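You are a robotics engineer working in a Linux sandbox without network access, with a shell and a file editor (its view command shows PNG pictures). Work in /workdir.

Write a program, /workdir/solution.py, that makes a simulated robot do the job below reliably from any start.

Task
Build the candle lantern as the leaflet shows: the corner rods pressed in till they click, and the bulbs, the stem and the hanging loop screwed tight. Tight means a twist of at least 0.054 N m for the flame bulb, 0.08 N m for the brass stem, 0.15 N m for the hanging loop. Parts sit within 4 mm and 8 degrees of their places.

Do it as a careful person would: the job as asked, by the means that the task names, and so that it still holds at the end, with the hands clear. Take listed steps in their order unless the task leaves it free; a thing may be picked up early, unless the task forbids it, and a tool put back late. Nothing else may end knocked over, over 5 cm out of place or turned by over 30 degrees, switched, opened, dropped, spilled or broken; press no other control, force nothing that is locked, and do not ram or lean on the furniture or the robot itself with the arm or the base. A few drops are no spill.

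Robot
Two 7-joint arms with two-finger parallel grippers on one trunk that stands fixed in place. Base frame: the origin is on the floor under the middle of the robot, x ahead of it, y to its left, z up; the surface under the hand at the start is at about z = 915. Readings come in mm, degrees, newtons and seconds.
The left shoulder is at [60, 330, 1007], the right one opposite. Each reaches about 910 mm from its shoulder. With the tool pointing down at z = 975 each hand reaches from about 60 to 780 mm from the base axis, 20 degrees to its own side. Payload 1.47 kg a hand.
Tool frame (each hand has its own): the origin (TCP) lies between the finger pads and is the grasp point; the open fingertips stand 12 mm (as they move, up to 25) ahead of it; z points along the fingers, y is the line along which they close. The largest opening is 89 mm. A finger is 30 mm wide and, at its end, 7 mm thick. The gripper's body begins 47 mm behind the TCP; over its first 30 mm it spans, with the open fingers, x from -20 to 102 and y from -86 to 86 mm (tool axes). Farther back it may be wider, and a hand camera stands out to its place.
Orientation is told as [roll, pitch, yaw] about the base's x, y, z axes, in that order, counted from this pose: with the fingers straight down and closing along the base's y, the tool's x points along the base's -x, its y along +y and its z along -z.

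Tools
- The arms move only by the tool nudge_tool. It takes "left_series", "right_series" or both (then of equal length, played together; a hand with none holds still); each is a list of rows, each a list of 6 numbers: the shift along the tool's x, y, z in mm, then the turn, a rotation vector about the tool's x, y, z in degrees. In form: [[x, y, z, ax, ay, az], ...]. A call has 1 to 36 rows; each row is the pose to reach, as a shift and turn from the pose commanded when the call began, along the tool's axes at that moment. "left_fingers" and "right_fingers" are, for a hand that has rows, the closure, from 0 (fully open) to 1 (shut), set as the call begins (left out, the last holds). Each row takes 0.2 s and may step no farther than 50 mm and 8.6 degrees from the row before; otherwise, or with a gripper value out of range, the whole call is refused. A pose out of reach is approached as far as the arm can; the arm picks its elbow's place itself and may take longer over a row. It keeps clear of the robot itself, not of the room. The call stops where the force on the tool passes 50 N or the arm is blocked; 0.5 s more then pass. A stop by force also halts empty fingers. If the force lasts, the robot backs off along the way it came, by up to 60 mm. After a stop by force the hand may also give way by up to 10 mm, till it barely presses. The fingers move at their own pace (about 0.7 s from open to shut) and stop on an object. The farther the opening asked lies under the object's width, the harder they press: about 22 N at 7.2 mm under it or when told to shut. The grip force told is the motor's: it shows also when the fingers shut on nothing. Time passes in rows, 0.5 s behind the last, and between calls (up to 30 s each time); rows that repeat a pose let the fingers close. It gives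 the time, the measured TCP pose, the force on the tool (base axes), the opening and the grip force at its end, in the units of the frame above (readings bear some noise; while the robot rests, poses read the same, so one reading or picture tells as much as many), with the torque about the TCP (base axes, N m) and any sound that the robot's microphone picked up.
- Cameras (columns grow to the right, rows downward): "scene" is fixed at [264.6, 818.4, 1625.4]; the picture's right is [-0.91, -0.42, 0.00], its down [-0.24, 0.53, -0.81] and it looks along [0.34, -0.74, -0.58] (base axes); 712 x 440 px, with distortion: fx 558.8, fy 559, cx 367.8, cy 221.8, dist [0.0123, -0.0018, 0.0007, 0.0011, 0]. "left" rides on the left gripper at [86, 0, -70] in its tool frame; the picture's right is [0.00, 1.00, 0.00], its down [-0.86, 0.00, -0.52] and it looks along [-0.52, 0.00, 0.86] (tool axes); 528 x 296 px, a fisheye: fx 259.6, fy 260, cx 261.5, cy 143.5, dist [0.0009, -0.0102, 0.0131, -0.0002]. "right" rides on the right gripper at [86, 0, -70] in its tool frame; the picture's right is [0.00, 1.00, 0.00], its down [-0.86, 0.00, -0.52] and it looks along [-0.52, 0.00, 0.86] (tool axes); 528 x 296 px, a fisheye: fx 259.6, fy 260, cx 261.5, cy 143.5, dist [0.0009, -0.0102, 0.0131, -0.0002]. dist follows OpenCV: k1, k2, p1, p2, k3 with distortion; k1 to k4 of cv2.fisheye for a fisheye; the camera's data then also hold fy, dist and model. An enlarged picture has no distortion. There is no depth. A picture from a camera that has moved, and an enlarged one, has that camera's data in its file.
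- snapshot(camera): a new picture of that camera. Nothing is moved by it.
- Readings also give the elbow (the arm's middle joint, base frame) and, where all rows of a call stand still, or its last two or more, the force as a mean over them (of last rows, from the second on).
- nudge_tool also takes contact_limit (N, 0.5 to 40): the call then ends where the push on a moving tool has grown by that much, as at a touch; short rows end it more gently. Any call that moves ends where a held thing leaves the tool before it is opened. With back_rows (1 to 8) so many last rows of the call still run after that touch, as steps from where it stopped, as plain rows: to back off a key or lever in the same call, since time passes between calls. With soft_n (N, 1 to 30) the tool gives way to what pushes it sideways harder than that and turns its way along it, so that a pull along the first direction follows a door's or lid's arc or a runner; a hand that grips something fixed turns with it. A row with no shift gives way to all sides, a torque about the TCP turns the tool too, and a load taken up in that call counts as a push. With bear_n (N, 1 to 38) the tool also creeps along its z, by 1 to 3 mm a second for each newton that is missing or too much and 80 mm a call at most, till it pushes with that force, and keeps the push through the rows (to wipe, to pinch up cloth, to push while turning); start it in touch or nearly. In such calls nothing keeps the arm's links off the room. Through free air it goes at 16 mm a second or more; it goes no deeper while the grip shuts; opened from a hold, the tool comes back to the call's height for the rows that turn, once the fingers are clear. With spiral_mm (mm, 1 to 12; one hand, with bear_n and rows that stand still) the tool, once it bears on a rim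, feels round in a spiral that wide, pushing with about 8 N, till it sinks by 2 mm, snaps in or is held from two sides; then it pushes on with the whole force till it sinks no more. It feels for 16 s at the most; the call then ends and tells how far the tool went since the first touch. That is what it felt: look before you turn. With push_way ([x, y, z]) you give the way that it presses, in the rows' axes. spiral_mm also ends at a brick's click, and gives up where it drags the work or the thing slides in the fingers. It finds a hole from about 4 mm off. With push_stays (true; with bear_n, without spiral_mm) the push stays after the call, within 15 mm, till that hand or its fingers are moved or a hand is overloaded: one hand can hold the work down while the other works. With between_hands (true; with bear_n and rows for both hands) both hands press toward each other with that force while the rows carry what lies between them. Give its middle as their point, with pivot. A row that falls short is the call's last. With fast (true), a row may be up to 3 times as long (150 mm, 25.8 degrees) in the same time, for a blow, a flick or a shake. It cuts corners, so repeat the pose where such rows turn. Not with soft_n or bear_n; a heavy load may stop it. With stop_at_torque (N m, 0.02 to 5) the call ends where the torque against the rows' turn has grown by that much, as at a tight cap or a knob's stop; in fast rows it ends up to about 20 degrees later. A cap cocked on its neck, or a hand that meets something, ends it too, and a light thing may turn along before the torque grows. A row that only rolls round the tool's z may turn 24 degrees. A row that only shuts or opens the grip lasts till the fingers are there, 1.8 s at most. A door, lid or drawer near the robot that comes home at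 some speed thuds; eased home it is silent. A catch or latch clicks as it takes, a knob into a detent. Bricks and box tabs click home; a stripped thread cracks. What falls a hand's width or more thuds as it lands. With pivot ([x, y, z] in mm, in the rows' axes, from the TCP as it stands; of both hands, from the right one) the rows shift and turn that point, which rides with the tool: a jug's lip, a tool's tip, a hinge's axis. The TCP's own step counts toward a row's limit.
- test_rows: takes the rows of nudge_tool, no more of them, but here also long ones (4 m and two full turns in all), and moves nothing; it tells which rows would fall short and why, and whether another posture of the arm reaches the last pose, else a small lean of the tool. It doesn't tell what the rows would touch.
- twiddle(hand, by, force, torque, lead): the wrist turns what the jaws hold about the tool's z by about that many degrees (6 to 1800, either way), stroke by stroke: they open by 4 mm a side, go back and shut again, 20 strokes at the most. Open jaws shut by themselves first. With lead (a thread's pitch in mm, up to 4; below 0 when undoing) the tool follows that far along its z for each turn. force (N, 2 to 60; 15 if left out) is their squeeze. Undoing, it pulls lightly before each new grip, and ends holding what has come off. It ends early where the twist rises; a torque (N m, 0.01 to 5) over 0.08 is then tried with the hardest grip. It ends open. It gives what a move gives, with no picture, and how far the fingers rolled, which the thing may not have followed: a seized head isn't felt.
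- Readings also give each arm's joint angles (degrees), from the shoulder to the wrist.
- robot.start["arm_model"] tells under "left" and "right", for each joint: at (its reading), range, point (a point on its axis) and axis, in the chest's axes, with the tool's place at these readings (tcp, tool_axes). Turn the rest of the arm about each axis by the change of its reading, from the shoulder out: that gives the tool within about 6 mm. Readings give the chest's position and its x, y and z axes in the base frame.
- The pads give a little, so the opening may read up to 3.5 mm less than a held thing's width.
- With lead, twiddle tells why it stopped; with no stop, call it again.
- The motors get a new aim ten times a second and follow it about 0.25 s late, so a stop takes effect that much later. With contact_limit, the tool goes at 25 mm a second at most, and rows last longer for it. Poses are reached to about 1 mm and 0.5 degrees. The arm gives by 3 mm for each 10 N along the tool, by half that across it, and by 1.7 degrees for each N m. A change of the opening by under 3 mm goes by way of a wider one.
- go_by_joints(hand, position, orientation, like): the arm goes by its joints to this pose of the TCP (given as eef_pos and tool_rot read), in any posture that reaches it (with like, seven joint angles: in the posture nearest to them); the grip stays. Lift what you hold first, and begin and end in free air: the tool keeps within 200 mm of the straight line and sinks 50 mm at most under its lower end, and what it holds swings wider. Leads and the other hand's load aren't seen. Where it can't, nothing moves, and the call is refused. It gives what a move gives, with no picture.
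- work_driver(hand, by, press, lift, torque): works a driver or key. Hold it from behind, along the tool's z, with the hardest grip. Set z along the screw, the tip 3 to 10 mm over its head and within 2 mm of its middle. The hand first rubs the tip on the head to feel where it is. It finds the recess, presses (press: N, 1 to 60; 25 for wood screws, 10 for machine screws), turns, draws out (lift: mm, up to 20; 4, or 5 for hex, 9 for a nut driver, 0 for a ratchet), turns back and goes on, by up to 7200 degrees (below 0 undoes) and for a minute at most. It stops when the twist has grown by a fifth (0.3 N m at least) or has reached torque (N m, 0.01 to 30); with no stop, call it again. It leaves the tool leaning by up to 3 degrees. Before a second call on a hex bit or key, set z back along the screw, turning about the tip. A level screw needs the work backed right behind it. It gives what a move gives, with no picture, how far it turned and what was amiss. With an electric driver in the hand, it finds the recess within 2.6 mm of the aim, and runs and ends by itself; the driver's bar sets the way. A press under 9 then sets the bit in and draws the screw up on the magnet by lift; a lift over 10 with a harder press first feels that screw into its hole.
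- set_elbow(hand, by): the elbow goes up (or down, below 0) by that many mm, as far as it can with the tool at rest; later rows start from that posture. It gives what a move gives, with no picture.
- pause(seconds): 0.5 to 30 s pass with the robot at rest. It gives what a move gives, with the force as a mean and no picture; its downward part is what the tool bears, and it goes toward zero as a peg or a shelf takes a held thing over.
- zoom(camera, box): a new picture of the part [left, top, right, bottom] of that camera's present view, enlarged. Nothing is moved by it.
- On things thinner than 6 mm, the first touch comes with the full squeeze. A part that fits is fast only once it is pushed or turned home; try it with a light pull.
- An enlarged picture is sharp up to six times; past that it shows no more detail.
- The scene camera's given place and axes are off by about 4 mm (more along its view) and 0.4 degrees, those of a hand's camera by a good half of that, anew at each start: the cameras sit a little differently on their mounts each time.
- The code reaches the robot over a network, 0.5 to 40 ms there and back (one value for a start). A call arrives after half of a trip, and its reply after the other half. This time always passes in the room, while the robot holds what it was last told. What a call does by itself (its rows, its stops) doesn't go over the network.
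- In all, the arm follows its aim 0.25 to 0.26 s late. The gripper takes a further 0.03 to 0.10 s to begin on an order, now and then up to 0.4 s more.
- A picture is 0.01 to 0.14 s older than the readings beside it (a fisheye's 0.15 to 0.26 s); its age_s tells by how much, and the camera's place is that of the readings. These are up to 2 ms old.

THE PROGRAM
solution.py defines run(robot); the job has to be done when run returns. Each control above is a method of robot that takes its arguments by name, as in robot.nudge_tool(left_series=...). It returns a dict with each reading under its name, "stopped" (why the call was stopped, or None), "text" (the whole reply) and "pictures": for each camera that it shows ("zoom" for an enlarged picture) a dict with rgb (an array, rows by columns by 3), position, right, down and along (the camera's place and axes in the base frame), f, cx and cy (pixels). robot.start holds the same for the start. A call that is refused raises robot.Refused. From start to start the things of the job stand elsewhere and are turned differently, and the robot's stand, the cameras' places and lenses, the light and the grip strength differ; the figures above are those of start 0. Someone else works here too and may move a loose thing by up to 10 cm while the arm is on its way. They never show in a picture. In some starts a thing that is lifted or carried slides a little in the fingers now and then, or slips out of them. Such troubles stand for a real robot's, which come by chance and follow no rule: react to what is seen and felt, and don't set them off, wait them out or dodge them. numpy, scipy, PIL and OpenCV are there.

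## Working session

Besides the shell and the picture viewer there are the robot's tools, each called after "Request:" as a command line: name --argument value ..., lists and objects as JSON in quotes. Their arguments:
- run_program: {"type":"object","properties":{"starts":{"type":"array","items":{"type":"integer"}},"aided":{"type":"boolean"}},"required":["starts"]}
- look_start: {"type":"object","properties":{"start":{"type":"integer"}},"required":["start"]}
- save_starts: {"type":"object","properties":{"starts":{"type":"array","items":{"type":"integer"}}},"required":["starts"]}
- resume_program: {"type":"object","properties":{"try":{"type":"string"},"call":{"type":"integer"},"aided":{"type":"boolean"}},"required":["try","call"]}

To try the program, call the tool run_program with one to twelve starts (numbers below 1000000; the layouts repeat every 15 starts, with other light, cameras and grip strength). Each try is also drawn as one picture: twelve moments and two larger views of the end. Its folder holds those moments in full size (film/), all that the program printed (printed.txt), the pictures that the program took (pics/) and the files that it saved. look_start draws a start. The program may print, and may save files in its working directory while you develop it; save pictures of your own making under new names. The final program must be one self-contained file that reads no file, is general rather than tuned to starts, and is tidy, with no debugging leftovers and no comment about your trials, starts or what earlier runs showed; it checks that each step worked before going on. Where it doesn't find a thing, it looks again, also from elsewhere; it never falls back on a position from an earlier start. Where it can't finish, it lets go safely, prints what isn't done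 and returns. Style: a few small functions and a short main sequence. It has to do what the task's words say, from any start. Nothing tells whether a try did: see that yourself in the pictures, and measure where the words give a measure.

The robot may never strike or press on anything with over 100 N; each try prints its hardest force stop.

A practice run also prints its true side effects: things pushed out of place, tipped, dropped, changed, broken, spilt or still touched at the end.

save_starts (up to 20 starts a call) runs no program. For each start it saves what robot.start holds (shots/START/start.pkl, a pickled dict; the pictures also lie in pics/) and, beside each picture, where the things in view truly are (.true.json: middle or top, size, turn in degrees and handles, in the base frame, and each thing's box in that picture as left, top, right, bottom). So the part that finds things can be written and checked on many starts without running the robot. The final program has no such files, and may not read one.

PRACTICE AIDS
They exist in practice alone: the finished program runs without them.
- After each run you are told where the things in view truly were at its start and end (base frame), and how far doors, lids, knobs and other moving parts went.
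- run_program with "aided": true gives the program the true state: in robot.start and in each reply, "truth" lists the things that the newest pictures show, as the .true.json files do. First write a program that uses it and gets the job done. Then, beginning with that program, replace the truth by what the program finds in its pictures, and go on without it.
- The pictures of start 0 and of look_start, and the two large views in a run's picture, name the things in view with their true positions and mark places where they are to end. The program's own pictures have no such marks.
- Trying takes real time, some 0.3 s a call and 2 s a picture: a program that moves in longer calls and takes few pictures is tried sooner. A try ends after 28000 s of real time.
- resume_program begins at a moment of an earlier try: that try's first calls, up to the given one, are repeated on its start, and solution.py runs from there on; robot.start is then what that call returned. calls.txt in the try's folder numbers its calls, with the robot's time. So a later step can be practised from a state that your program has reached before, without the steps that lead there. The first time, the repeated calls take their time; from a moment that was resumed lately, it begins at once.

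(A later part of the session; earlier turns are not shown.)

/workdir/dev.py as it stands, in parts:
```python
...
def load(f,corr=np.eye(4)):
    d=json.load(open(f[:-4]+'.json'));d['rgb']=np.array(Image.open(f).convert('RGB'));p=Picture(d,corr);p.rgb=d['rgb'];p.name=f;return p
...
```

Request:
run_program --starts '[2,4,12,26,5,11,17,19]' --aided true

```text
start 2: the program ran to its end; ended at 481 s after 180 calls; force stops 0; side effects: none; picture: runs/018_start2/film.png
truly, at the start (base frame, mm): lantern base middle [519.0, 131.0, 951.0], turned -144.0 degrees; brass spacer middle [744.0, 132.0, 926.0], turned 3.0 degrees; candle arm cross middle [662.0, 366.0, 945.0], turned 106.0 degrees; candle sleeve middle [758.0, -232.0, 937.0], turned -38.0 degrees; candle sleeve middle [667.0, 17.0, 937.0], turned 95.0 degrees; candle sleeve middle [770.0, -67.0, 937.0], turned -154.0 degrees; candle sleeve middle [355.0, -178.0, 937.0], turned -127.0 degrees; arched top frame middle [464.0, 378.0, 945.0], turned -74.0 degrees; brass rosette middle [686.0, 168.0, 919.0], turned -82.0 degrees; flame bulb middle [369.0, 8.0, 944.0], turned -75.0 degrees; corner rod middle [646.0, -83.0, 1004.0], turned 168.0 degrees; flame bulb middle [326.0, 167.0, 944.0], turned 143.0 degrees; corner rod middle [635.0, -132.0, 1004.0], turned 168.0 degrees; flame bulb middle [330.0, -93.0, 944.0], turned -63.0 degrees; corner rod middle [625.0, -181.0, 1004.0], turned 168.0 degrees; flame bulb middle [502.0, -170.0, 944.0], turned 97.0 degrees
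truly, at the end (base frame, mm): lantern base middle [519.0, 131.0, 951.0], turned -144.0 degrees; brass spacer middle [519.0, 130.0, 935.0], turned -32.0 degrees; candle arm cross middle [519.0, 131.0, 976.0], turned 31.0 degrees; candle sleeve middle [758.0, -232.0, 937.0], turned -38.0 degrees; candle sleeve middle [558.0, 154.0, 983.0], turned 99.0 degrees; candle sleeve middle [770.0, -67.0, 937.0], turned -154.0 degrees; candle sleeve middle [543.0, 91.0, 983.0], turned -124.0 degrees; arched top frame middle [464.0, 378.0, 945.0], turned -74.0 degrees; brass rosette middle [686.0, 168.0, 919.0], turned -82.0 degrees; flame bulb middle [558.0, 154.0, 1024.0], turned -172.0 degrees; corner rod middle [646.0, -83.0, 1004.0], turned 168.0 degrees; flame bulb middle [543.0, 91.0, 1024.0], turned 23.0 degrees; corner rod middle [635.0, -132.0, 1004.0], turned 168.0 degrees; flame bulb middle [330.0, -93.0, 944.0], turned -63.0 degrees; corner rod middle [625.0, -181.0, 1004.0], turned 168.0 degrees; flame bulb middle [502.0, -170.0, 944.0], turned 97.0 degrees

start 4: the program ran to its end; ended at 498 s after 185 calls; force stops 0; side effects: none; picture: runs/018_start4/film.png
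truly, at the start (base frame, mm): lantern base middle [522.0, 114.0, 951.0], turned 168.0 degrees; brass spacer middle [604.0, 253.0, 926.0], turned -86.0 degrees; candle arm cross middle [614.0, 398.0, 945.0], turned -88.0 degrees; candle sleeve middle [482.0, 259.0, 937.0], turned -160.0 degrees; candle sleeve middle [346.0, -27.0, 937.0], turned -31.0 degrees; candle sleeve middle [371.0, 95.0, 937.0], turned -177.0 degrees; candle sleeve middle [754.0, -180.0, 937.0], turned -163.0 degrees; arched top frame middle [420.0, 412.0, 945.0], turned -140.0 degrees; brass rosette middle [332.0, 218.0, 919.0], turned 140.0 degrees; flame bulb middle [713.0, 78.0, 944.0], turned -175.0 degrees; corner rod middle [631.0, -53.0, 1004.0], turned 180.0 degrees; flame bulb middle [305.0, 97.0, 944.0], turned 147.0 degrees; corner rod middle [630.0, -103.0, 1004.0], turned 180.0 degrees; flame bulb middle [324.0, -113.0, 944.0], turned 94.0 degrees; corner rod middle [630.0, -153.0, 1004.0], turned 180.0 degrees; flame bulb middle [529.0, -105.0, 944.0], turned 23.0 degrees
truly, at the end (base frame, mm): lantern base middle [522.0, 114.0, 951.0], turned 168.0 degrees; brass spacer middle [523.0, 114.0, 935.0], turned -81.0 degrees; candle arm cross middle [522.0, 114.0, 976.0], turned -107.0 degrees; candle sleeve middle [535.0, 157.0, 983.0], turned -179.0 degrees; candle sleeve middle [566.0, 100.0, 983.0], turned -15.0 degrees; candle sleeve middle [371.0, 95.0, 937.0], turned -177.0 degrees; candle sleeve middle [754.0, -180.0, 937.0], turned -163.0 degrees; arched top frame middle [420.0, 412.0, 945.0], turned -140.0 degrees; brass rosette middle [332.0, 218.0, 919.0], turned 140.0 degrees; flame bulb middle [713.0, 78.0, 944.0], turned -175.0 degrees; corner rod middle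 [631.0, -53.0, 1004.0], turned 180.0 degrees; flame bulb middle [536.0, 158.0, 1024.0], turned -17.0 degrees; corner rod middle [630.0, -103.0, 1004.0], turned 180.0 degrees; flame bulb middle [324.0, -113.0, 944.0], turned 94.0 degrees; corner rod middle [630.0, -153.0, 1004.0], turned 180.0 degrees; flame bulb middle [566.0, 100.0, 1024.0], turned -87.0 degrees

start 12: the program ran to its end; ended at 480 s after 178 calls; force stops 0; side effects: none; picture: runs/018_start12/film.png
truly, at the start (base frame, mm): lantern base middle [514.0, 94.0, 951.0], turned -102.0 degrees; brass spacer middle [603.0, 231.0, 926.0], turned -118.0 degrees; candle arm cross middle [659.0, 379.0, 945.0], turned 70.0 degrees; candle sleeve middle [355.0, -264.0, 937.0], turned 145.0 degrees; candle sleeve middle [344.0, 144.0, 937.0], turned 84.0 degrees; candle sleeve middle [732.0, 88.0, 937.0], turned 10.0 degrees; candle sleeve middle [518.0, -258.0, 937.0], turned 84.0 degrees; arched top frame middle [405.0, 339.0, 945.0], turned -163.0 degrees; brass rosette middle [539.0, 229.0, 919.0], turned 166.0 degrees; flame bulb middle [513.0, -323.0, 944.0], turned -161.0 degrees; corner rod middle [626.0, -44.0, 1004.0], turned 179.0 degrees; flame bulb middle [333.0, -35.0, 944.0], turned 141.0 degrees; corner rod middle [625.0, -93.0, 1004.0], turned 179.0 degrees; flame bulb middle [521.0, -181.0, 944.0], turned 66.0 degrees; corner rod middle [623.0, -143.0, 1004.0], turned 179.0 degrees; flame bulb middle [512.0, -127.0, 944.0], turned 67.0 degrees
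truly, at the end (base frame, mm): lantern base middle [514.0, 94.0, 951.0], turned -102.0 degrees; brass spacer middle [514.0, 94.0, 935.0], turned -124.0 degrees; candle arm cross middle [514.0, 94.0, 976.0], turned 73.0 degrees; candle sleeve middle [527.0, 138.0, 983.0], turned -175.0 degrees; candle sleeve middle [558.0, 80.0, 983.0], turned 74.0 degrees; candle sleeve middle [732.0, 88.0, 937.0], turned 10.0 degrees; candle sleeve middle [518.0, -258.0, 937.0], turned 84.0 degrees; arched top frame middle [405.0, 339.0, 945.0], turned -163.0 degrees; brass rosette middle [539.0, 229.0, 919.0], turned 166.0 degrees; flame bulb middle [513.0, -323.0, 944.0], turned -161.0 degrees; corner rod middle [626.0, -44.0, 1004.0], turned 179.0 degrees; flame bulb middle [527.0, 138.0, 1024.0], turned -151.0 degrees; corner rod middle [625.0, -93.0, 1004.0], turned 179.0 degrees; flame bulb middle [521.0, -181.0, 944.0], turned 66.0 degrees; corner rod middle [623.0, -143.0, 1004.0], turned 179.0 degrees; flame bulb middle [558.0, 81.0, 1024.0], turned -74.0 degrees

start 26: the program ran to its end; ended at 489 s after 169 calls; force stops 0; side effects: none; picture: runs/018_start26/film.png
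truly, at the start (base frame, mm): lantern base middle [455.0, 135.0, 951.0], turned 80.0 degrees; brass spacer middle [671.0, 159.0, 926.0], turned -173.0 degrees; candle arm cross middle [661.0, 357.0, 945.0], turned -2.0 degrees; candle sleeve middle [347.0, 4.0, 937.0], turned 71.0 degrees; candle sleeve middle [499.0, 6.0, 937.0], turned 12.0 degrees; candle sleeve middle [578.0, 102.0, 937.0], turned 97.0 degrees; candle sleeve middle [475.0, -255.0, 937.0], turned 162.0 degrees; arched top frame middle [471.0, 398.0, 945.0], turned 165.0 degrees; brass rosette middle [744.0, 128.0, 919.0], turned -133.0 degrees; flame bulb middle [326.0, -89.0, 944.0], turned -9.0 degrees; corner rod middle [658.0, -15.0, 1004.0], turned 162.0 degrees; flame bulb middle [682.0, 212.0, 944.0], turned 170.0 degrees; corner rod middle [642.0, -62.0, 1004.0], turned 162.0 degrees; flame bulb middle [332.0, -205.0, 944.0], turned 58.0 degrees; corner rod middle [627.0, -110.0, 1004.0], turned 162.0 degrees; flame bulb middle [514.0, -91.0, 944.0], turned 177.0 degrees
truly, at the end (base frame, mm): lantern base middle [455.0, 135.0, 951.0], turned 80.0 degrees; brass spacer middle [456.0, 134.0, 935.0], turned 164.0 degrees; candle arm cross middle [455.0, 134.0, 976.0], turned -15.0 degrees; candle sleeve middle [499.0, 123.0, 983.0], turned 69.0 degrees; candle sleeve middle [499.0, 6.0, 937.0], turned 12.0 degrees; candle sleeve middle [466.0, 179.0, 983.0], turned 87.0 degrees; candle sleeve middle [475.0, -255.0, 937.0], turned 162.0 degrees; arched top frame middle [471.0, 398.0, 945.0], turned 165.0 degrees; brass rosette middle [744.0, 128.0, 919.0], turned -133.0 degrees; flame bulb middle [326.0, -89.0, 944.0], turned -9.0 degrees; corner rod middle [658.0, -15.0, 1004.0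], turned 162.0 degrees; flame bulb middle [682.0, 212.0, 944.0], turned 170.0 degrees; corner rod middle [642.0, -62.0, 1004.0], turned 162.0 degrees; flame bulb middle [500.0, 123.0, 1024.0], turned -89.0 degrees; corner rod middle [627.0, -110.0, 1004.0], turned 162.0 degrees; flame bulb middle [467.0, 179.0, 1024.0], turned 55.0 degrees

start 5: the program ran to its end; ended at 249 s after 124 calls; force stops 0; side effects: lantern rod1 is still touched; picture: runs/018_start5/film.png
truly, at the start (base frame, mm): lantern base middle [530.0, 119.0, 951.0], turned -89.0 degrees; brass spacer middle [669.0, 151.0, 926.0], turned 139.0 degrees; candle arm cross middle [670.0, 373.0, 945.0], turned 10.0 degrees; candle sleeve middle [390.0, -265.0, 937.0], turned -44.0 degrees; candle sleeve middle [482.0, -118.0, 937.0], turned 132.0 degrees; candle sleeve middle [704.0, 42.0, 937.0], turned 100.0 degrees; candle sleeve middle [328.0, -197.0, 937.0], turned -96.0 degrees; arched top frame middle [501.0, 368.0, 945.0], turned 93.0 degrees; brass rosette middle [362.0, 188.0, 919.0], turned 143.0 degrees; flame bulb middle [385.0, 251.0, 944.0], turned -154.0 degrees; corner rod middle [599.0, -36.0, 1004.0], turned -171.0 degrees; flame bulb middle [532.0, -224.0, 944.0], turned -25.0 degrees; corner rod middle [607.0, -85.0, 1004.0], turned -171.0 degrees; flame bulb middle [418.0, 14.0, 944.0], turned -64.0 degrees; corner rod middle [615.0, -135.0, 1004.0], turned -171.0 degrees; flame bulb middle [328.0, -6.0, 944.0], turned -101.0 degrees
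truly, at the end (base frame, mm): lantern base middle [530.0, 119.0, 951.0], turned -89.0 degrees; brass spacer middle [530.0, 118.0, 935.0], turned 156.0 degrees; candle arm cross middle [530.0, 119.0, 976.0], turned 1.0 degrees; candle sleeve middle [390.0, -265.0, 937.0], turned -44.0 degrees; candle sleeve middle [482.0, -118.0, 937.0], turned 132.0 degrees; candle sleeve middle [704.0, 42.0, 937.0], turned 100.0 degrees; candle sleeve middle [328.0, -197.0, 937.0], turned -96.0 degrees; arched top frame middle [501.0, 368.0, 945.0], turned 93.0 degrees; brass rosette middle [362.0, 188.0, 919.0], turned 143.0 degrees; flame bulb middle [385.0, 251.0, 944.0], turned -154.0 degrees; corner rod middle [570.0, 194.0, 946.0], turned -123.0 degrees; flame bulb middle [532.0, -224.0, 944.0], turned -25.0 degrees; corner rod middle [554.0, 16.0, 1082.0], turned -180.0 degrees; flame bulb middle [418.0, 14.0, 944.0], turned -64.0 degrees; corner rod middle [615.0, -135.0, 1004.0], turned -171.0 degrees; flame bulb middle [328.0, -6.0, 944.0], turned -101.0 degrees
Refused('row 1 steps farther than a row can; nothing moved')

start 11: the program ran to its end; ended at 250 s after 132 calls; force stops 0; side effects: lantern rod2 is still touched; picture: runs/018_start11/film.png
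truly, at the start (base frame, mm): lantern base middle [455.0, 135.0, 951.0], turned 80.0 degrees; brass spacer middle [671.0, 159.0, 926.0], turned -173.0 degrees; candle arm cross middle [661.0, 357.0, 945.0], turned -2.0 degrees; candle sleeve middle [347.0, 4.0, 937.0], turned 71.0 degrees; candle sleeve middle [499.0, 6.0, 937.0], turned 12.0 degrees; candle sleeve middle [578.0, 102.0, 937.0], turned 97.0 degrees; candle sleeve middle [475.0, -255.0, 937.0], turned 162.0 degrees; arched top frame middle [471.0, 398.0, 945.0], turned 165.0 degrees; brass rosette middle [744.0, 128.0, 919.0], turned -133.0 degrees; flame bulb middle [326.0, -89.0, 944.0], turned -9.0 degrees; corner rod middle [658.0, -15.0, 1004.0], turned 162.0 degrees; flame bulb middle [682.0, 212.0, 944.0], turned 170.0 degrees; corner rod middle [642.0, -62.0, 1004.0], turned 162.0 degrees; flame bulb middle [332.0, -205.0, 944.0], turned 58.0 degrees; corner rod middle [627.0, -110.0, 1004.0], turned 162.0 degrees; flame bulb middle [514.0, -91.0, 944.0], turned 177.0 degrees
truly, at the end (base frame, mm): lantern base middle [455.0, 135.0, 951.0], turned 80.0 degrees; brass spacer middle [455.0, 134.0, 935.0], turned -128.0 degrees; candle arm cross middle [455.0, 134.0, 976.0], turned -10.0 degrees; candle sleeve middle [347.0, 4.0, 937.0], turned 71.0 degrees; candle sleeve middle [499.0, 6.0, 937.0], turned 12.0 degrees; candle sleeve middle [578.0, 102.0, 937.0], turned 97.0 degrees; candle sleeve middle [475.0, -255.0, 937.0], turned 162.0 degrees; arched top frame middle [471.0, 398.0, 945.0], turned 165.0 degrees; brass rosette middle [744.0, 128.0, 919.0], turned -133.0 degrees; flame bulb middle [326.0, -89.0, 944.0], turned -9.0 degrees; corner rod middle [532.0, 188.0, 1012.0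], turned -162.0 degrees; flame bulb middle [682.0, 212.0, 944.0], turned 170.0 degrees; corner rod middle [641.0, -62.0, 1004.0], turned 162.0 degrees; flame bulb middle [332.0, -205.0, 944.0], turned 58.0 degrees; corner rod middle [517.0, 45.0, 1090.0], turned 164.0 degrees; flame bulb middle [514.0, -91.0, 944.0], turned 177.0 degrees
Refused('row 1 steps farther than a row can; nothing moved')

start 17: the program ran to its end; ended at 220 s after 107 calls; force stops 0; side effects: lantern rod1 is still touched; picture: runs/018_start17/film.png
truly, at the start (base frame, mm): lantern base middle [519.0, 131.0, 951.0], turned -144.0 degrees; brass spacer middle [744.0, 132.0, 926.0], turned 3.0 degrees; candle arm cross middle [662.0, 366.0, 945.0], turned 106.0 degrees; candle sleeve middle [758.0, -232.0, 937.0], turned -38.0 degrees; candle sleeve middle [667.0, 17.0, 937.0], turned 95.0 degrees; candle sleeve middle [770.0, -67.0, 937.0], turned -154.0 degrees; candle sleeve middle [355.0, -178.0, 937.0], turned -127.0 degrees; arched top frame middle [464.0, 378.0, 945.0], turned -74.0 degrees; brass rosette middle [686.0, 168.0, 919.0], turned -82.0 degrees; flame bulb middle [369.0, 8.0, 944.0], turned -75.0 degrees; corner rod middle [646.0, -83.0, 1004.0], turned 168.0 degrees; flame bulb middle [326.0, 167.0, 944.0], turned 143.0 degrees; corner rod middle [635.0, -132.0, 1004.0], turned 168.0 degrees; flame bulb middle [330.0, -93.0, 944.0], turned -63.0 degrees; corner rod middle [625.0, -181.0, 1004.0], turned 168.0 degrees; flame bulb middle [502.0, -170.0, 944.0], turned 97.0 degrees
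truly, at the end (base frame, mm): lantern base middle [519.0, 131.0, 951.0], turned -144.0 degrees; brass spacer middle [520.0, 131.0, 935.0], turned -32.0 degrees; candle arm cross middle [519.0, 131.0, 976.0], turned 36.0 degrees; candle sleeve middle [758.0, -232.0, 937.0], turned -38.0 degrees; candle sleeve middle [667.0, 17.0, 937.0], turned 95.0 degrees; candle sleeve middle [770.0, -67.0, 937.0], turned -154.0 degrees; candle sleeve middle [355.0, -178.0, 937.0], turned -127.0 degrees; arched top frame middle [464.0, 378.0, 945.0], turned -74.0 degrees; brass rosette middle [686.0, 168.0, 919.0], turned -82.0 degrees; flame bulb middle [369.0, 8.0, 944.0], turned -75.0 degrees; corner rod middle [645.0, -83.0, 1004.0], turned 168.0 degrees; flame bulb middle [326.0, 167.0, 944.0], turned 143.0 degrees; corner rod middle [574.0, 80.0, 1100.0], turned 161.0 degrees; flame bulb middle [330.0, -93.0, 944.0], turned -63.0 degrees; corner rod middle [625.0, -181.0, 1004.0], turned 168.0 degrees; flame bulb middle [502.0, -170.0, 944.0], turned 97.0 degrees
Refused('row 1 steps farther than a row can; nothing moved')

start 19: the program ran to its end; ended at 295 s after 152 calls; force stops 0; side effects: lantern rod1 is still touched; picture: runs/018_start19/film.png
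truly, at the start (base frame, mm): lantern base middle [522.0, 114.0, 951.0], turned 168.0 degrees; brass spacer middle [604.0, 253.0, 926.0], turned -86.0 degrees; candle arm cross middle [614.0, 398.0, 945.0], turned -88.0 degrees; candle sleeve middle [482.0, 259.0, 937.0], turned -160.0 degrees; candle sleeve middle [346.0, -27.0, 937.0], turned -31.0 degrees; candle sleeve middle [371.0, 95.0, 937.0], turned -177.0 degrees; candle sleeve middle [754.0, -180.0, 937.0], turned -163.0 degrees; arched top frame middle [420.0, 412.0, 945.0], turned -140.0 degrees; brass rosette middle [332.0, 218.0, 919.0], turned 140.0 degrees; flame bulb middle [713.0, 78.0, 944.0], turned -175.0 degrees; corner rod middle [631.0, -53.0, 1004.0], turned 180.0 degrees; flame bulb middle [305.0, 97.0, 944.0], turned 147.0 degrees; corner rod middle [630.0, -103.0, 1004.0], turned 180.0 degrees; flame bulb middle [324.0, -113.0, 944.0], turned 94.0 degrees; corner rod middle [630.0, -153.0, 1004.0], turned 180.0 degrees; flame bulb middle [529.0, -105.0, 944.0], turned 23.0 degrees
truly, at the end (base frame, mm): lantern base middle [612.0, 88.0, 951.0], turned 163.0 degrees; brass spacer middle [612.0, 88.0, 935.0], turned 176.0 degrees; candle arm cross middle [612.0, 89.0, 976.0], turned 163.0 degrees; candle sleeve middle [482.0, 259.0, 937.0], turned -160.0 degrees; candle sleeve middle [346.0, -27.0, 937.0], turned -31.0 degrees; candle sleeve middle [371.0, 95.0, 937.0], turned -177.0 degrees; candle sleeve middle [754.0, -180.0, 937.0], turned -163.0 degrees; arched top frame middle [420.0, 412.0, 945.0], turned -140.0 degrees; brass rosette middle [332.0, 218.0, 919.0], turned 140.0 degrees; flame bulb middle [713.0, 78.0, 944.0], turned -175.0 degrees; corner rod middle [694.0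, 132.0, 1012.0], turned -167.0 degrees; flame bulb middle [305.0, 97.0, 944.0], turned 147.0 degrees; corner rod middle [604.0, -9.0, 1098.0], turned -161.0 degrees; flame bulb middle [324.0, -113.0, 944.0], turned 94.0 degrees; corner rod middle [630.0, -153.0, 1004.0], turned 180.0 degrees; flame bulb middle [529.0, -105.0, 944.0], turned 23.0 degrees
Refused('row 1 steps farther than a row can; nothing moved')
```

```bash
cd /workdir; cut -c1-260 runs/018_start2/log.txt | tail -n +7
```

```text
42 106s mount right [1.23 1.45 1.84 0.29 -0.3 0.43] <517.3,129.7,2.1 y35.7 l0.2> 0.89
53 124s mount left [-1.55 3.19 0.94 0.38 0.15 -0.36] <519.3,131.8,-1.4 y36.5 l0.2> 0.94
53 124s small [[bulb 1.52 326 170 0] [spacer 1.51 745 133 0] [bulb 1.45 329 -92 0] [bulb 1.4 503 -171 0] [rosette 1.38 686 168 0] [sleeve 1.32 355 -179 0] [bulb 1.31 370 12 0] [sleeve 1.19 667 19 0] [loop 1.18 424 -300 0] [sleeve 1.14 773 -68 0] [sleeve 1.08 7
53 124s plan spacer 28.4 left 345 12
55 158s locate spacer <743.8,133.5,0.1 y4.1 l0.0> 0.99 [-1.29 0.82]
59 162s took spacer left 12 o 28 g 19.2 [-6.63 0.16 29.2]
62 166s load spacer [0.37 -0.95 0.78 0.01 0.1 -0.03] 0.93
63 166s host base <519.1,131.9,-0.3 y36.5 l0.3> 0.77 [-0.07 0.15 -0.29 -0.34 0.01 0.03]
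64 167s entry [0.25 -0.31 64.6]
65 170s  down [-0.45 -0.01 -0.4] [1.4 -0.2 2.2]
65 170s inserted True <-0.4,0.3,8.6 y-74.9 l0.1>
68 173s check spacer [0.12 -0.16 0.24 0.1 0.04 -0.36] 0.96
68 173s plan cross 28.8 left 0 0
70 176s locate cross <661.6,368.0,-1.6 y16.3 l0.0> 0.8 [0.32 -2.63]
76 182s took cross left 0 o 26.1 g 21.6 [-0.11 -0.29 43.6]
79 187s load cross [-1.29 -0.73 -0.25 -0 0.94 -0.05] 0.77
80 187s host base <519.0,132.6,-0.7 y36.6 l0.2> 0.8 [0.35 0.67 -0.44 0.19 -0.1 0.03]
81 188s entry [0.34 0.29 43.2]
82 191s  down [0.24 -0.01 -0.45] [0 -0.3 -2.8]
82 191s inserted True <0.2,-0.1,30.5 y-90.0 l0.0>
85 193s check cross [-1.31 -0.87 -1.34 -0.22 -0.5 0.01] 0.8
85 193s plan sleeve 29.9 left 330 0
87 198s locate sleeve <352.9,-176.9,-0.2 y-0.4 l0.0> 0.97 [-1.95 1.76]
92 203s took sleeve left 0 o 22 g 18.9 [-0.83 0.09 44.9]
95 207s load sleeve [0.98 -1.09 -0.13 0.07 0.4 -0.06] 0.96
96 207s host cross <519.5,133.1,29.5 y-53.1 l0.3> 0.74 [-1.08 -0.12 -0.93 0.24 0.15 0.34]
98 209s entry [0.41 -0.32 48]
99 212s  down [0.21 -0.42 0.79] [-0.6 0.8 1.3]
99 212s inserted True <46.6,-0.1,15.8 y59.7 l0.2>
102 215s check sleeve [-0.6 -0.06 2.66 -0.21 0.02 -0.16] 0.97
102 215s plan sleeve 26.6 left 330 6
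104 217s locate sleeve <666.9,17.8,-2.0 y1.1 l0.0> 0.97 [-0.45 -1.22]
108 223s took sleeve left 6 o 21.9 g 18.8 [-5.6 -1.06 44.4]
111 227s load sleeve [-3.83 -0.91 0.4 0.2 4.75 0.2] 0.83
112 227s host cross <519.3,131.7,28.9 y-51.9 l0.4> 0.67 [1.04 -1.08 -0.61 0.02 -0.22 1.19]
114 229s entry [0.34 -0.22 47.9]
115 232s  down [-0.36 0.58 -1.94] [-1.3 -2 1.3]
115 232s inserted True <-0.7,46.1,13.1 y58.3 l0.0>
118 234s check sleeve [-0.25 0 2.13 0.2 0.24 -0.13] 0.94
118 234s plan bulb 31.2 left 270 0
120 240s locate bulb <326.8,168.2,-0.5 y3.9 l0.0> 0.88 [0.42 -1.52]
123 245s took bulb left 0 o 23.2 g 22.7 [-0.62 0.09 41.8]
126 249s load bulb [-0.48 -1.05 0.38 0.8 0.95 -0.02] 0.85
127 249s host cross <519.0,132.2,28.5 y-53.2 l0.6> 0.64 [-0.58 0.07 -0.45 0.04 -0.26 -1.33]
129 251s entry [-0.24 -0.48 8.28]
130 252s  down [0.16 0.32 1.18] [0.4 0 0.2]
130 252s inserted True <46.0,0.4,56.8 y121.4 l0.2>
133 254s check bulb [0.12 0.61 1.34 0.23 -0.1 0.48] 0.96
139 326s    ! twiddle fingers rolled: 884.0 | strokes: 8 | stopped: the twist at the wrist rose to the torque asked for
139 326s tw <543.6,91.9,120.9 y-26.5 l179.6> [0.2 -0.9 -0.1]
141 327s check bulb [0.59 -1.62 2.16 0.23 -0.5 -0.81] 0.96
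141 327s plan bulb 31.2 left 255 0
143 332s locate bulb <369.8,8.8,-0.3 y-5.4 l0.0> 0.9 [0.06 -2.75]
148 338s took bulb left 0 o 23.7 g 18.2 [0.59 -0.48 41.7]
151 342s load bulb [0.07 -0.96 0.57 -0.85 1.13 -0.02] 0.81
152 342s host cross <519.0,132.1,28.3 y-55.3 l1.0> 0.7 [0.09 -0.02 -0.16 0.35 -0.19 -2.02]
153 344s entry [-0.33 -0.01 8.92]
154 345s  down [1.07 -0.21 1.02] [0.8 -1.1 -0.1]
154 345s inserted True <1.0,46.7,56.6 y137.0 l0.3>
157 347s check bulb [0.34 -0.23 1.14 0.19 0.41 0.12] 0.94
167 420s    ! twiddle fingers rolled: 884.0 | strokes: 8 | stopped: the twist at the wrist rose to the torque asked for
167 420s tw <556.7,156.4,120.3 y-18.7 l179.6> [0.1 -0.3 0.3]
169 421s check bulb [0.29 -0.6 0.75 0.25 0.31 0.02] 0.97
173 426s torque 0.1
174 438s    ! twiddle fingers rolled: 2.0 | strokes: 2 | stopped: the twist at the wrist rose to the torque asked for
174 438s tw <555.6,157.5,120.5 y-28.9 l179.7> [0.6 0.3 0.1]
174 438s torque 0.15
175 449s    ! twiddle fingers rolled: 2.0 | strokes: 2 | stopped: the twist at the wrist rose to the torque asked for
175 449s tw <556.3,156.2,120.7 y-35.8 l179.7> [-0.1 0.4 0]
175 449s torque 0.2
176 460s    ! twiddle fingers rolled: 2.0 | strokes: 2 | stopped: the twist at the wrist rose to the torque asked for
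176 460s tw <556.7,155.5,121.0 y-45.0 l179.8> [0.5 -0.4 0.6]
176 460s torque 0.3
177 471s    ! twiddle fingers rolled: 2.0 | strokes: 2 | stopped: the twist at the wrist rose to the torque asked for
177 471s tw <557.8,155.0,121.0 y-58.7 l179.7> [-0.3 0.4 -0.9]
177 471s torque 0.45
178 480s    ! twiddle fingers rolled: 120.0 | strokes: 2
178 480s tw <558.8,154.2,120.6 y-178.5 l179.9> [0 0.4 0]
180 481s check bulb [0.59 -3.23 -0.37 -0.61 1.35 -0.23] 0.42
```

```bash
cd /workdir && for s in 5 11 17; do echo == $s; sed -n '/plan rod/,$p' runs/018_start$s/log.txt | cut -c1-230 | grep -v '^  '; done; echo == 19;  tail -n +7 runs/018_start19/log.txt | cut -c1-200 | grep -v '^  '
```

```text
== 5
82 191s plan rod 27.3 left 315 6
84 195s locate rod <598.3,-37.0,6.7 y8.3 l0.1> 0.79 [-3.02 -0.05]
88 201s took rod left 6 o 12.3 g 21 [-14.6 -0.15 124.3]
91 205s load rod [-10.3 0.78 8.62 -0.33 10.4 -0.26] 0.64
92 205s host base <527.5,118.9,-2.8 y0.4 l0.5> 0.79 [-0.71 1.29 -1.04 0.23 0.02 -0.04]
94 207s entry [0.32 -0.52 16.9]
95 209s  down [-0.28 0.48 6] [0.6 -0.1 0.6]
96 210s  bear [0.42 0.48 -2.8] [-1.1 0.5 0.3]
96 210s inserted True <65.6,66.5,14.3 y30.8 l0.4>
97 213s press 10 <67.8,66.0,7.0 y30.8 l0.3> [0.5 0.1 8.2]
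98 215s press 15 <70.2,65.8,6.0 y30.7 l0.7> [3.5 0.4 14.5]
99 217s press 20 <73.0,65.5,-8.1 y30.7 l1.2> [6 -1.2 17.6]
100 219s press 25 <65.9,65.4,-59.2 y30.7 l0.4> [1.7 0.6 2.2]
101 221s press 30 <69.8,64.0,-74.2 y30.7 l0.5> [-7.2 1.2 27.8]
102 223s press 36 <70.5,63.9,-74.3 y30.7 l0.8> [-9.7 2.4 36.6]
105 226s check rod [-0.74 0.04 0 0.12 0.36 -0.01] 0.4
105 226s plan rod 27.7 right 60 6
108 235s locate rod <608.8,-87.4,9.4 y9.2 l0.4> 0.83 [0.06 -1.49]
113 241s took rod right 6 o 12.2 g 20.3 [-14.7 0.39 124.6]
115 244s    ! nudge_tool right hand out of reach, approached as far as the arm can: row 4 (row 4: joint 1 at its end (1 is at the shoulder); short by 28.0 mm and 1.0 degrees)
116 244s load rod [-11.3 0.64 8.9 -0.73 4.95 -0.22] 0.49
117 244s host base <531.6,118.0,-2.0 y0.2 l0.6> 0.55 [4.09 -0.92 0.86 -0.29 0.13 -0.12]
118 245s    ! nudge_tool right hand out of reach, approached as far as the arm can: row 1 (row 1: joint 1 at its end (1 is at the shoulder); short by 15.0 mm and 1.0 degrees)
119 246s    ! nudge_tool right hand out of reach, approached as far as the arm can: row 1 (row 1: joint 1 at its end (1 is at the shoulder); short by 15.0 mm and 0.0 degrees)
120 247s    ! nudge_tool right hand out of reach, approached as far as the arm can: row 1 (row 1: joint 1 at its end (1 is at the shoulder); short by 17.0 mm and 1.0 degrees)
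121 248s    ! nudge_tool right hand out of reach, approached as far as the arm can: row 1 (row 1: joint 1 at its end (1 is at the shoulder); short by 17.0 mm and 1.0 degrees)
122 248s    ! nudge_tool right hand out of reach, approached as far as the arm can: row 1 (row 1: joint 1 at its end (1 is at the shoulder); short by 16.0 mm and 1.0 degrees)
122 248s entry [83.3 -184.5 63.7]
123 249s    ! nudge_tool right hand out of reach, approached as far as the arm can: row 2 (row 2: joint 1 at its end (1 is at the shoulder); short by 5.0 mm and 0.0 degrees)
123 249s CRASH Traceback (most recent call last):
Refused: row 1 steps farther than a row can; nothing moved

== 11
89 191s plan rod 25 left 330 20
91 196s locate rod <656.9,-16.2,6.5 y-15.8 l0.2> 0.87 [-1.19 0.79]
96 202s took rod left 20 o 12.1 g 23.2 [-47.1 0.12 118.9]
99 206s load rod [-0.04 0.78 0.33 -0.75 -0.04 -0.29] 0.53
100 206s host base <454.3,132.3,-1.0 y-9.6 l0.8> 0.74 [1.11 -0.56 1.12 -0.06 -0.11 0.07]
102 208s entry [0.64 0.27 17]
103 209s    ! nudge_tool heard: snap
103 209s  down [0.24 1.57 -2.13] [1.4 1 2.4]
103 209s inserted True <66.8,66.7,14.8 y29.7 l0.5>
104 211s press 10 <66.8,66.9,14.8 y29.7 l0.5> [-0.3 3.1 9.3]
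105 213s press 15 <67.3,66.8,14.7 y29.7 l0.6> [-3.2 3.9 14]
106 216s press 20 <68.8,66.7,10.8 y29.7 l1.1> [-1.1 3.4 17.2]
107 218s press 25 <70.2,66.2,4.3 y29.6 l1.3> [-1.2 2.4 24.5]
108 220s press 30 <70.5,66.2,4.0 y29.7 l1.3> [-4.3 6.1 29.5]
109 222s press 36 <71.1,66.2,3.8 y29.7 l1.5> [-4.2 4.9 34.1]
112 225s check rod [-1.91 -0.12 1 -0.07 0.58 -0.23] 0.75
112 225s plan rod 27.9 right 60 6
115 234s locate rod <628.5,-111.0,6.7 y-19.8 l0.3> 0.83 [1.09 -1.66]
121 241s took rod right 6 o 11.9 g 23.3 [-14.3 0.98 123.8]
123 244s    ! nudge_tool right hand out of reach, approached as far as the arm can: row 8 (row 8: joint 1 at its end (1 is at the shoulder); short by 31.0 mm and 1.0 degrees)
124 244s load rod [0.6 0.47 -0.49 0.12 0.85 -0.29] 0.82
125 244s host base <455.7,138.4,-0.7 y-9.7 l0.9> 0.7 [0.36 6.29 0.34 0.01 0.09 -0.11]
126 246s    ! nudge_tool right hand out of reach, approached as far as the arm can: row 3 (row 3: joint 1 at its end (1 is at the shoulder); short by 11.0 mm and 0.0 degrees)
127 246s    ! nudge_tool right hand out of reach, approached as far as the arm can: row 1 (row 1: joint 1 at its end (1 is at the shoulder); short by 11.0 mm and 0.0 degrees)
128 247s    ! nudge_tool right hand out of reach, approached as far as the arm can: row 1 (row 1: joint 1 at its end (1 is at the shoulder); short by 11.0 mm and 0.0 degrees)
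129 248s    ! nudge_tool right hand out of reach, approached as far as the arm can: row 1 (row 1: joint 1 at its end (1 is at the shoulder); short by 12.0 mm and 1.0 degrees)
130 249s    ! nudge_tool right hand out of reach, approached as far as the arm can: row 1 (row 1: joint 1 at its end (1 is at the shoulder); short by 12.0 mm and 1.0 degrees)
130 249s entry [122.8 -179.7 81.5]
131 250s    ! nudge_tool right hand out of reach, approached as far as the arm can: row 4 (row 4: joint 1 at its end (1 is at the shoulder); short by 5.0 mm and 0.0 degrees)
131 250s CRASH Traceback (most recent call last):
Refused: row 1 steps farther than a row can; nothing moved

== 17
88 196s plan rod 24.8 right 75 20
91 204s locate rod <632.9,-131.7,10.3 y-13.1 l0.3> 0.8 [-0.55 -0.47]
96 210s took rod right 20 o 12.1 g 24.4 [-46.3 -0.59 116.4]
98 215s    ! nudge_tool right hand out of reach, approached as far as the arm can: row 10 (row 10: joint 1 at its end (1 is at the shoulder); short by 45.0 mm and 1.0 degrees)
99 215s load rod [1.43 -0.91 -0.47 -0.13 0.27 -0.18] 0.8
100 215s host base <518.1,133.3,-3.5 y34.8 l0.4> 0.5 [-0.14 1.57 -1.33 0.03 -0.13 -1.57]
101 216s    ! nudge_tool right hand out of reach, approached as far as the arm can: row 1 (row 1: joint 1 at its end (1 is at the shoulder); short by 15.0 mm and 0.0 degrees)
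102 217s    ! nudge_tool right hand out of reach, approached as far as the arm can: row 1 (row 1: joint 1 at its end (1 is at the shoulder); short by 13.0 mm and 0.0 degrees)
103 217s    ! nudge_tool right hand out of reach, approached as far as the arm can: row 1 (row 1: joint 1 at its end (1 is at the shoulder); short by 14.0 mm and 0.0 degrees)
104 218s    ! nudge_tool right hand out of reach, approached as far as the arm can: row 1 (row 1: joint 1 at its end (1 is at the shoulder); short by 17.0 mm and 0.0 degrees)
105 219s    ! nudge_tool right hand out of reach, approached as far as the arm can: row 1 (row 1: joint 1 at its end (1 is at the shoulder); short by 15.0 mm and 0.0 degrees)
105 219s entry [39.2 -146.6 94.9]
106 220s    ! nudge_tool right hand out of reach, approached as far as the arm can: row 2 (row 2: joint 1 at its end (1 is at the shoulder); short by 6.0 mm and 0.0 degrees)
106 220s CRASH Traceback (most recent call last):
Refused: row 1 steps farther than a row can; nothing moved

== 19
42 106s mount right [0.63 -3.95 8.67 0.17 -0.14 -1.63] <521.5,115.2,-11.4 y-10.3 l0.6> 0.84
53 124s mount left [3.06 10.1 -13.3 0.65 -0.8 3.35] <533.9,113.1,15.2 y-20.6 l0.9> 0.64
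59 139s large base 0.53 0.66 <610.7,87.9,0.0 y-16.6 l0.0>
69 155s mount left [4.21 -0.15 -1.37 -0.17 -0.64 0.76] <612.6,88.5,0.0 y-17.4 l0.2> 0.83
69 155s small [[loop 1.46 737 182 0] [rosette 1.36 331 219 0] [spacer 1.36 602 252 0] [bulb 1.26 301 95 0] [bulb 1.26 709 73 0] [sleeve 1.25 481 257 0] [bulb 1.21 319 -113 0] [sleeve 1.2 749 -178 0] [
69 155s plan spacer 32.6 left 345 0
71 188s locate spacer <605.2,252.7,0.5 y5.7 l0.0> 0.94 [2.73 1.06]
78 196s took spacer left 0 o 29.3 g 26.3 [-0.05 0.33 29.2]
81 200s load spacer [-0.76 0.03 -0 0.03 -0.15 0.1] 0.95
82 200s host base <612.1,88.2,-1.5 y-17.6 l0.1> 0.72 [-0.46 -0.41 -1.5 0.05 0.11 -0.17]
84 202s entry [-0.35 0.68 65.1]
85 206s  down [-0.45 -1.72 2.13] [-0.3 -0.2 -0.7]
86 207s  bear [-0.35 -1.62 2.03] [-2.2 1.3 9.9]
87 209s  bear [-0.35 -1.62 2.03] [-0.2 1 9.8]
88 210s  bear [-0.35 -1.62 2.03] [-0.2 1.2 8.6]
88 210s inserted False <0.4,-1.6,11.0 y-74.8 l0.4>
91 213s check spacer [-0.62 -2.35 2.61 0.23 0.07 -0.01] 0.98
91 213s plan cross 28.8 left 0 0
93 217s locate cross <616.2,398.6,0.6 y0.9 l0.0> 0.8 [0.94 3.17]
98 223s took cross left 0 o 25.8 g 25.5 [-1.11 -0.2 42.7]
101 228s load cross [-0.07 0.02 0.56 0.02 0.82 0.69] 0.7
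102 228s host base <611.8,88.2,-0.3 y-17.4 l0.4> 0.69 [-0.22 -0.1 1.18 0.25 0.12 0.13]
103 230s entry [0.48 -0.34 44.1]
104 233s  down [-0.52 -0.94 0.71] [-0.7 -2.8 -1.6]
104 233s inserted True <-0.2,-1.4,31.7 y-90.2 l0.4>
107 235s check cross [-1.51 -0.55 0.14 0.01 -0.14 0.4] 0.8
107 235s plan rod 25.7 left 330 12
109 240s locate rod <631.6,-52.9,7.9 y-1.4 l0.2> 0.81 [4.15 -0.69]
115 247s took rod left 12 o 12.1 g 26.5 [-28.2 -0.36 122.3]
118 251s load rod [-0.26 0 0.13 -0.14 0.6 0.13] 0.77
119 251s host base <611.9,88.5,-0.7 y-17.6 l0.3> 0.77 [-0.09 0.3 -0.35 -0.27 0.07 -0.15]
120 252s entry [-0.11 0.52 17.9]
121 254s    ! nudge_tool heard: snap
121 254s  down [-0.41 0.72 -1.19] [0.3 -0.1 1.9]
121 254s inserted True <66.1,66.9,15.8 y29.9 l0.3>
122 256s press 10 <66.6,66.7,15.7 y29.9 l0.5> [-1.3 0.3 9.5]
123 258s press 15 <66.7,66.7,15.7 y29.9 l0.6> [-1.9 0.6 13.6]
124 260s press 20 <67.4,66.7,15.7 y30.0 l0.9> [-3.5 1.4 19.4]
125 262s press 25 <67.4,66.7,6.2 y30.0 l0.7> [-2.3 1.4 23.5]
126 264s press 30 <67.7,66.8,6.2 y30.0 l0.9> [-2.1 0.9 29.2]
127 266s press 36 <68.1,66.7,6.1 y30.0 l1.0> [-5.2 2.1 35.6]
130 270s check rod [-2.23 0.54 0.51 -0.01 0.78 -0.13] 0.76
130 270s plan rod 25.3 right 330 20
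133 278s locate rod <631.8,-104.5,-3.5 y2.1 l0.6> 0.84 [4.69 -2.37]
141 287s took rod right 20 o 12.1 g 24.8 [-47 0.09 117.7]
143 290s    ! nudge_tool right hand out of reach, approached as far as the arm can: row 5 (row 5: joint 1 at its end (1 is at the shoulder); short by 35.0 mm and 7.0 degrees)
144 290s load rod [0.16 0.7 -0.46 -0.4 0.15 -0.21] 0.63
145 290s host base <612.0,83.1,-3.5 y-15.3 l0.4> 0.6 [1.74 -5.09 -2.86 -0.25 0 2.3]
146 291s    ! nudge_tool right hand out of reach, approached as far as the arm can: row 1 (row 1: joint 1 at its end (1 is at the shoulder); short by 17.0 mm and 0.0 degrees)
147 292s    ! nudge_tool right hand out of reach, approached as far as the arm can: row 1 (row 1: joint 1 at its end (1 is at the shoulder); short by 14.0 mm and 0.0 degrees)
148 292s    ! nudge_tool right hand out of reach, approached as far as the arm can: row 1 (row 1: joint 1 at its end (1 is at the shoulder); short by 15.0 mm and 0.0 degrees)
149 293s    ! nudge_tool right hand out of reach, approached as far as the arm can: row 1 (row 1: joint 1 at its end (1 is at the shoulder); short by 18.0 mm and 0.0 degrees)
150 294s    ! nudge_tool right hand out of reach, approached as far as the arm can: row 1 (row 1: joint 1 at its end (1 is at the shoulder); short by 17.0 mm and 0.0 degrees)
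150 294s entry [41.2 -179 79.9]
151 295s    ! nudge_tool right hand out of reach, approached as far as the arm can: row 2 (row 2: joint 1 at its end (1 is at the shoulder); short by 5.0 mm and 0.0 degrees)
151 295s CRASH Traceback (most recent call last):
Refused: row 1 steps farther than a row can; nothing moved
```

```bash
cd /workdir && python3 - <<'E'
import pickle
s=pickle.load(open('shots/0/start.pkl','rb'))
for side in('left','right'):
    m=s['arm_model'][side]
    for k in m: print(side,k,m[k])
E
grep -h "crack\|heard" runs/018*/log.txt | sort | cut -c1-100 | head; for s in 4 12 26; do grep -A2 "torque 0.[34]" runs/018_start$s/log.txt | grep twiddle| cut -c1-150; done
grep " right rows=[1-9]" runs/018_start11/trace.txt | sed 's/{.*} //; s/F=.*J=/J=/' | cut -c1-150 | head -40
```

```text
left at [55.73, -14.49, -17.11, 92.17, -4.31, 101.67, -141.75]
left range [[-175.0, 175.0], [-116.0, 118.0], [-175.0, 175.0], [-3.0, 181.0], [-175.0, 175.0], [-95.0, 178.0], [-175.0, 175.0]]
left point [[60.0, 330.0, 0.0], [60.0, 330.0, 0.0], [18.7, 390.6, 283.7], [58.9, 359.1, 296.2], [313.6, 165.6, 441.2], [313.6, 165.6, 441.2], [373.2, 118.6, 344.2]]
left axis [[0.0, 0.0, -1.0], [0.8264, 0.563, 0.0], [0.1408, -0.2067, -0.9682], [0.6295, 0.7735, -0.0736], [-0.7689, 0.6065, -0.2022], [0.6193, 0.7851, 0.0], [0.0001, 0.0, 1.0]]
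left slides [False, False, False, False, False, False, False]
left tcp [373.2, 118.6, 194.4]
left tool_axes [[-1.0, 0.0003, 0.0001], [0.0003, 1.0, 0.0], [-0.0001, 0.0, -1.0]]
right at [65.85, -27.31, -24.73, 100.26, -11.45, 104.59, -139.3]
right range [[-175.0, 175.0], [-116.0, 118.0], [-175.0, 175.0], [-3.0, 181.0], [-175.0, 175.0], [-95.0, 178.0], [-175.0, 175.0]]
right point [[60.0, -330.0, 0.0], [60.0, -330.0, 0.0], [5.0, -452.7, 260.3], [42.4, -423.0, 282.2], [289.3, -231.1, 442.0], [289.3, -231.1, 442.0], [346.9, -181.6, 345.0]]
right axis [[0.0, 0.0, 1.0], [-0.9125, 0.4091, 0.0], [-0.1877, -0.4187, 0.8885], [-0.6767, 0.7108, 0.192], [0.734, 0.6307, 0.2518], [-0.6517, 0.7585, -0.0001], [0.0, -0.0001, -1.0]]
right slides [False, False, False, False, False, False, False]
right tcp [346.9, -181.6, 195.2]
right tool_axes [[-1.0, 0.0004, 0.0], [0.0004, 1.0, -0.0001], [0.0, -0.0001, -1.0]]
103 209s    ! nudge_tool heard: snap
121 254s    ! nudge_tool heard: snap
182 468s    ! twiddle fingers rolled: 8.0 | strokes: 2 | stopped: the twist at the wrist rose to the torque asked for
183 497s    ! twiddle fingers rolled: 110.0 | strokes: 5 | stopped: it turns too hard, or the strokes slip, at about 0.35 N m
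175 463s    ! twiddle fingers rolled: 8.0 | strokes: 2 | stopped: the twist at the wrist rose to the torque asked for
176 479s    ! twiddle fingers rolled: 120.0 | strokes: 3
166 463s    ! twiddle fingers rolled: 17.0 | strokes: 2 | stopped: the twist at the wrist rose to the torque asked for
167 488s    ! twiddle fingers rolled: 90.0 | strokes: 4 | stopped: it turns too hard, or the strokes slip, at about 0.34 N m
1 6.2 nudge_tool right rows=28 p=[259.5, -479.5, 1257.5] r=[-0.2, -0.1, 150.1] J=[-4.1, -32.6, -16.2, 94.2, -9.5, 117.0, 7.6] 
15 34.3 nudge_tool right rows=9 p=[413.1, -401.0, 1230.5] r=[0.1, -0.1, 91.3] J=[-13.6, -14.2, 1.7, 87.3, 0.5, 107.0, 76.9] 
17 36.0 nudge_tool right rows=5 p=[592.9, -388.5, 1221.8] r=[-5.1, -3.3, 61.4] J=[-10.1, 17.6, 4.9, 52.6, -0.5, 103.8, 113.1] 
19 38.0 nudge_tool right rows=7 p=[617.7, -129.1, 1201.0] r=[-11.6, -7.9, 87.1] J=[8.7, 19.5, 14.6, 57.3, -2.6, 89.9, 115.3] 
21 40.0 nudge_tool right rows=6 p=[440.2, -89.1, 1230.5] r=[-0.1, 0.0, 102.3] J=[14.6, 4.3, 19.3, 67.5, -1.5, 108.4, 111.1] 
23 45.6 nudge_tool right rows=25 p=[358.1, -127.5, 1231.5] r=[0.0, 0.0, -68.5] J=[21.8, -14.3, 9.5, 87.0, 2.4, 107.1, -79.8] 
25 47.4 nudge_tool right rows=6 p=[566.1, -157.7, 1221.0] r=[4.8, -3.1, -48.9] J=[16.6, 17.7, 4.2, 52.6, -2.5, 104.3, -111.5] 
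27 54.4 nudge_tool right rows=32 p=[665.0, -173.4, 1240.1] r=[-12.8, -28.4, 75.4] J=[18.6, 18.6, -16.9, 58.6, 27.4, 81.6, 112.7] 
29 57.6 nudge_tool right rows=13 p=[261.8, -481.2, 1255.8] r=[0.1, 0.1, 149.9] J=[21.4, -38.1, -26.0, 93.7, -18.4, 120.1, 20.9] 
33 97.6 nudge_tool right rows=24 p=[421.1, 154.8, 1087.7] r=[-0.2, -0.1, -30.3] J=[60.5, 30.6, -12.2, 55.8, 6.1, 94.3, -99.4] 
35 100.2 nudge_tool right rows=10 p=[524.9, 115.1, 1130.6] r=[0.0, 25.0, -90.5] J=[48.9, 23.1, -17.2, 67.1, 27.8, 77.1, -58.7] 
37 102.2 nudge_tool right rows=7 p=[452.9, 132.6, 1046.3] r=[0.1, 10.4, -130.2] J=[70.6, 18.7, -25.7, 84.8, 9.1, 68.0, -5.6] 
39 104.4 nudge_tool right rows=8 p=[497.9, 160.2, 1147.5] r=[-13.6, 6.7, 179.3] J=[60.9, 33.9, -28.7, 47.2, 21.9, 87.8, 40.3] 
41 106.6 nudge_tool right rows=8 p=[452.9, 137.0, 1074.0] r=[0.0, 14.9, 129.8] J=[76.8, 40.6, -43.2, 50.4, 11.7, 97.8, 93.0] 
43 112.0 nudge_tool right rows=17 p=[257.5, -478.1, 1256.1] r=[-0.1, 0.0, 150.0] J=[81.6, -61.8, -24.4, 87.7, -39.6, 145.1, 65.4] 
114 233.5 nudge_tool right rows=13 p=[626.7, -108.8, 1145.8] r=[0.1, 6.2, -137.8] J=[170.0, -54.1, -81.3, 44.6, -68.1, 114.0, 1.1] 
116 234.8 nudge_tool right rows=1 p=[628.1, -109.7, 1118.5] r=[0.0, 6.2, -137.7] J=[163.5, -56.7, -79.4, 54.6, -67.0, 110.1, 4.4] 
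117 235.7 nudge_tool right rows=2 p=[629.1, -110.5, 1092.0] r=[0.1, 6.2, -137.7] J=[159.4, -59.0, -78.8, 61.8, -66.9, 106.8, 6.7] 
118 238.2 nudge_tool right rows=10 p=[628.1, -109.8, 1045.2] r=[0.0, 6.2, -137.7] J=[154.3, -63.9, -77.7, 72.1, -68.9, 102.4, 10.3] 
119 238.9 nudge_tool right rows=1 p=[627.9, -109.5, 1045.4] r=[0.0, 6.2, -137.7] J=[154.3, -63.9, -77.7, 72.1, -68.9, 102.4, 10.3] 
120 239.6 nudge_tool right rows=1 p=[628.1, -110.6, 1046.6] r=[0.1, 6.2, -138.2] J=[154.2, -63.7, -77.7, 72.0, -68.8, 102.5, 10.7] 
121 240.8 nudge_tool right rows=2 p=[628.5, -109.7, 1046.4] r=[0.0, 6.2, -138.3] J=[154.4, -63.7, -77.8, 71.7, -68.8, 102.5, 10.7] 
122 242.1 nudge_tool right rows=4 p=[628.5, -110.0, 1091.0] r=[0.1, 6.2, -138.3] J=[159.2, -59.3, -78.4, 62.3, -67.2, 106.9, 7.6] 
123 244.3 nudge_tool right rows=16 p=[567.0, -25.9, 1160.9] r=[-0.2, 6.2, -135.4] J=[175.2, -45.5, -93.6, 49.4, -52.4, 108.8, 7.1] right hand out of r
126 245.8 nudge_tool right rows=16 p=[543.6, 10.3, 1147.1] r=[-0.5, 6.4, -135.6] J=[175.1, -44.0, -95.0, 56.0, -48.7, 104.2, 12.2] right hand out of r
127 246.5 nudge_tool right rows=13 p=[539.5, 16.5, 1144.7] r=[-0.4, 6.4, -136.1] J=[175.4, -44.0, -95.1, 56.7, -48.6, 103.8, 13.6] right hand out of r
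128 247.2 nudge_tool right rows=13 p=[534.4, 22.9, 1141.3] r=[-0.4, 6.4, -136.1] J=[175.4, -44.0, -94.8, 57.9, -48.5, 103.1, 14.7] right hand out of r
129 247.9 nudge_tool right rows=13 p=[530.2, 29.6, 1139.8] r=[-0.9, 6.8, -136.6] J=[175.3, -44.0, -94.5, 58.9, -48.1, 102.2, 16.1] right hand out of r
130 248.6 nudge_tool right rows=12 p=[527.0, 34.9, 1138.2] r=[-0.8, 6.7, -136.6] J=[175.8, -44.0, -94.7, 59.2, -48.2, 102.0, 16.7] right hand out of r
131 250.0 nudge_tool right rows=24 p=[518.3, 45.6, 1132.5] r=[-0.9, 6.8, -136.6] J=[176.0, -44.0, -94.4, 61.1, -48.0, 100.8, 18.4] right hand out of r
```

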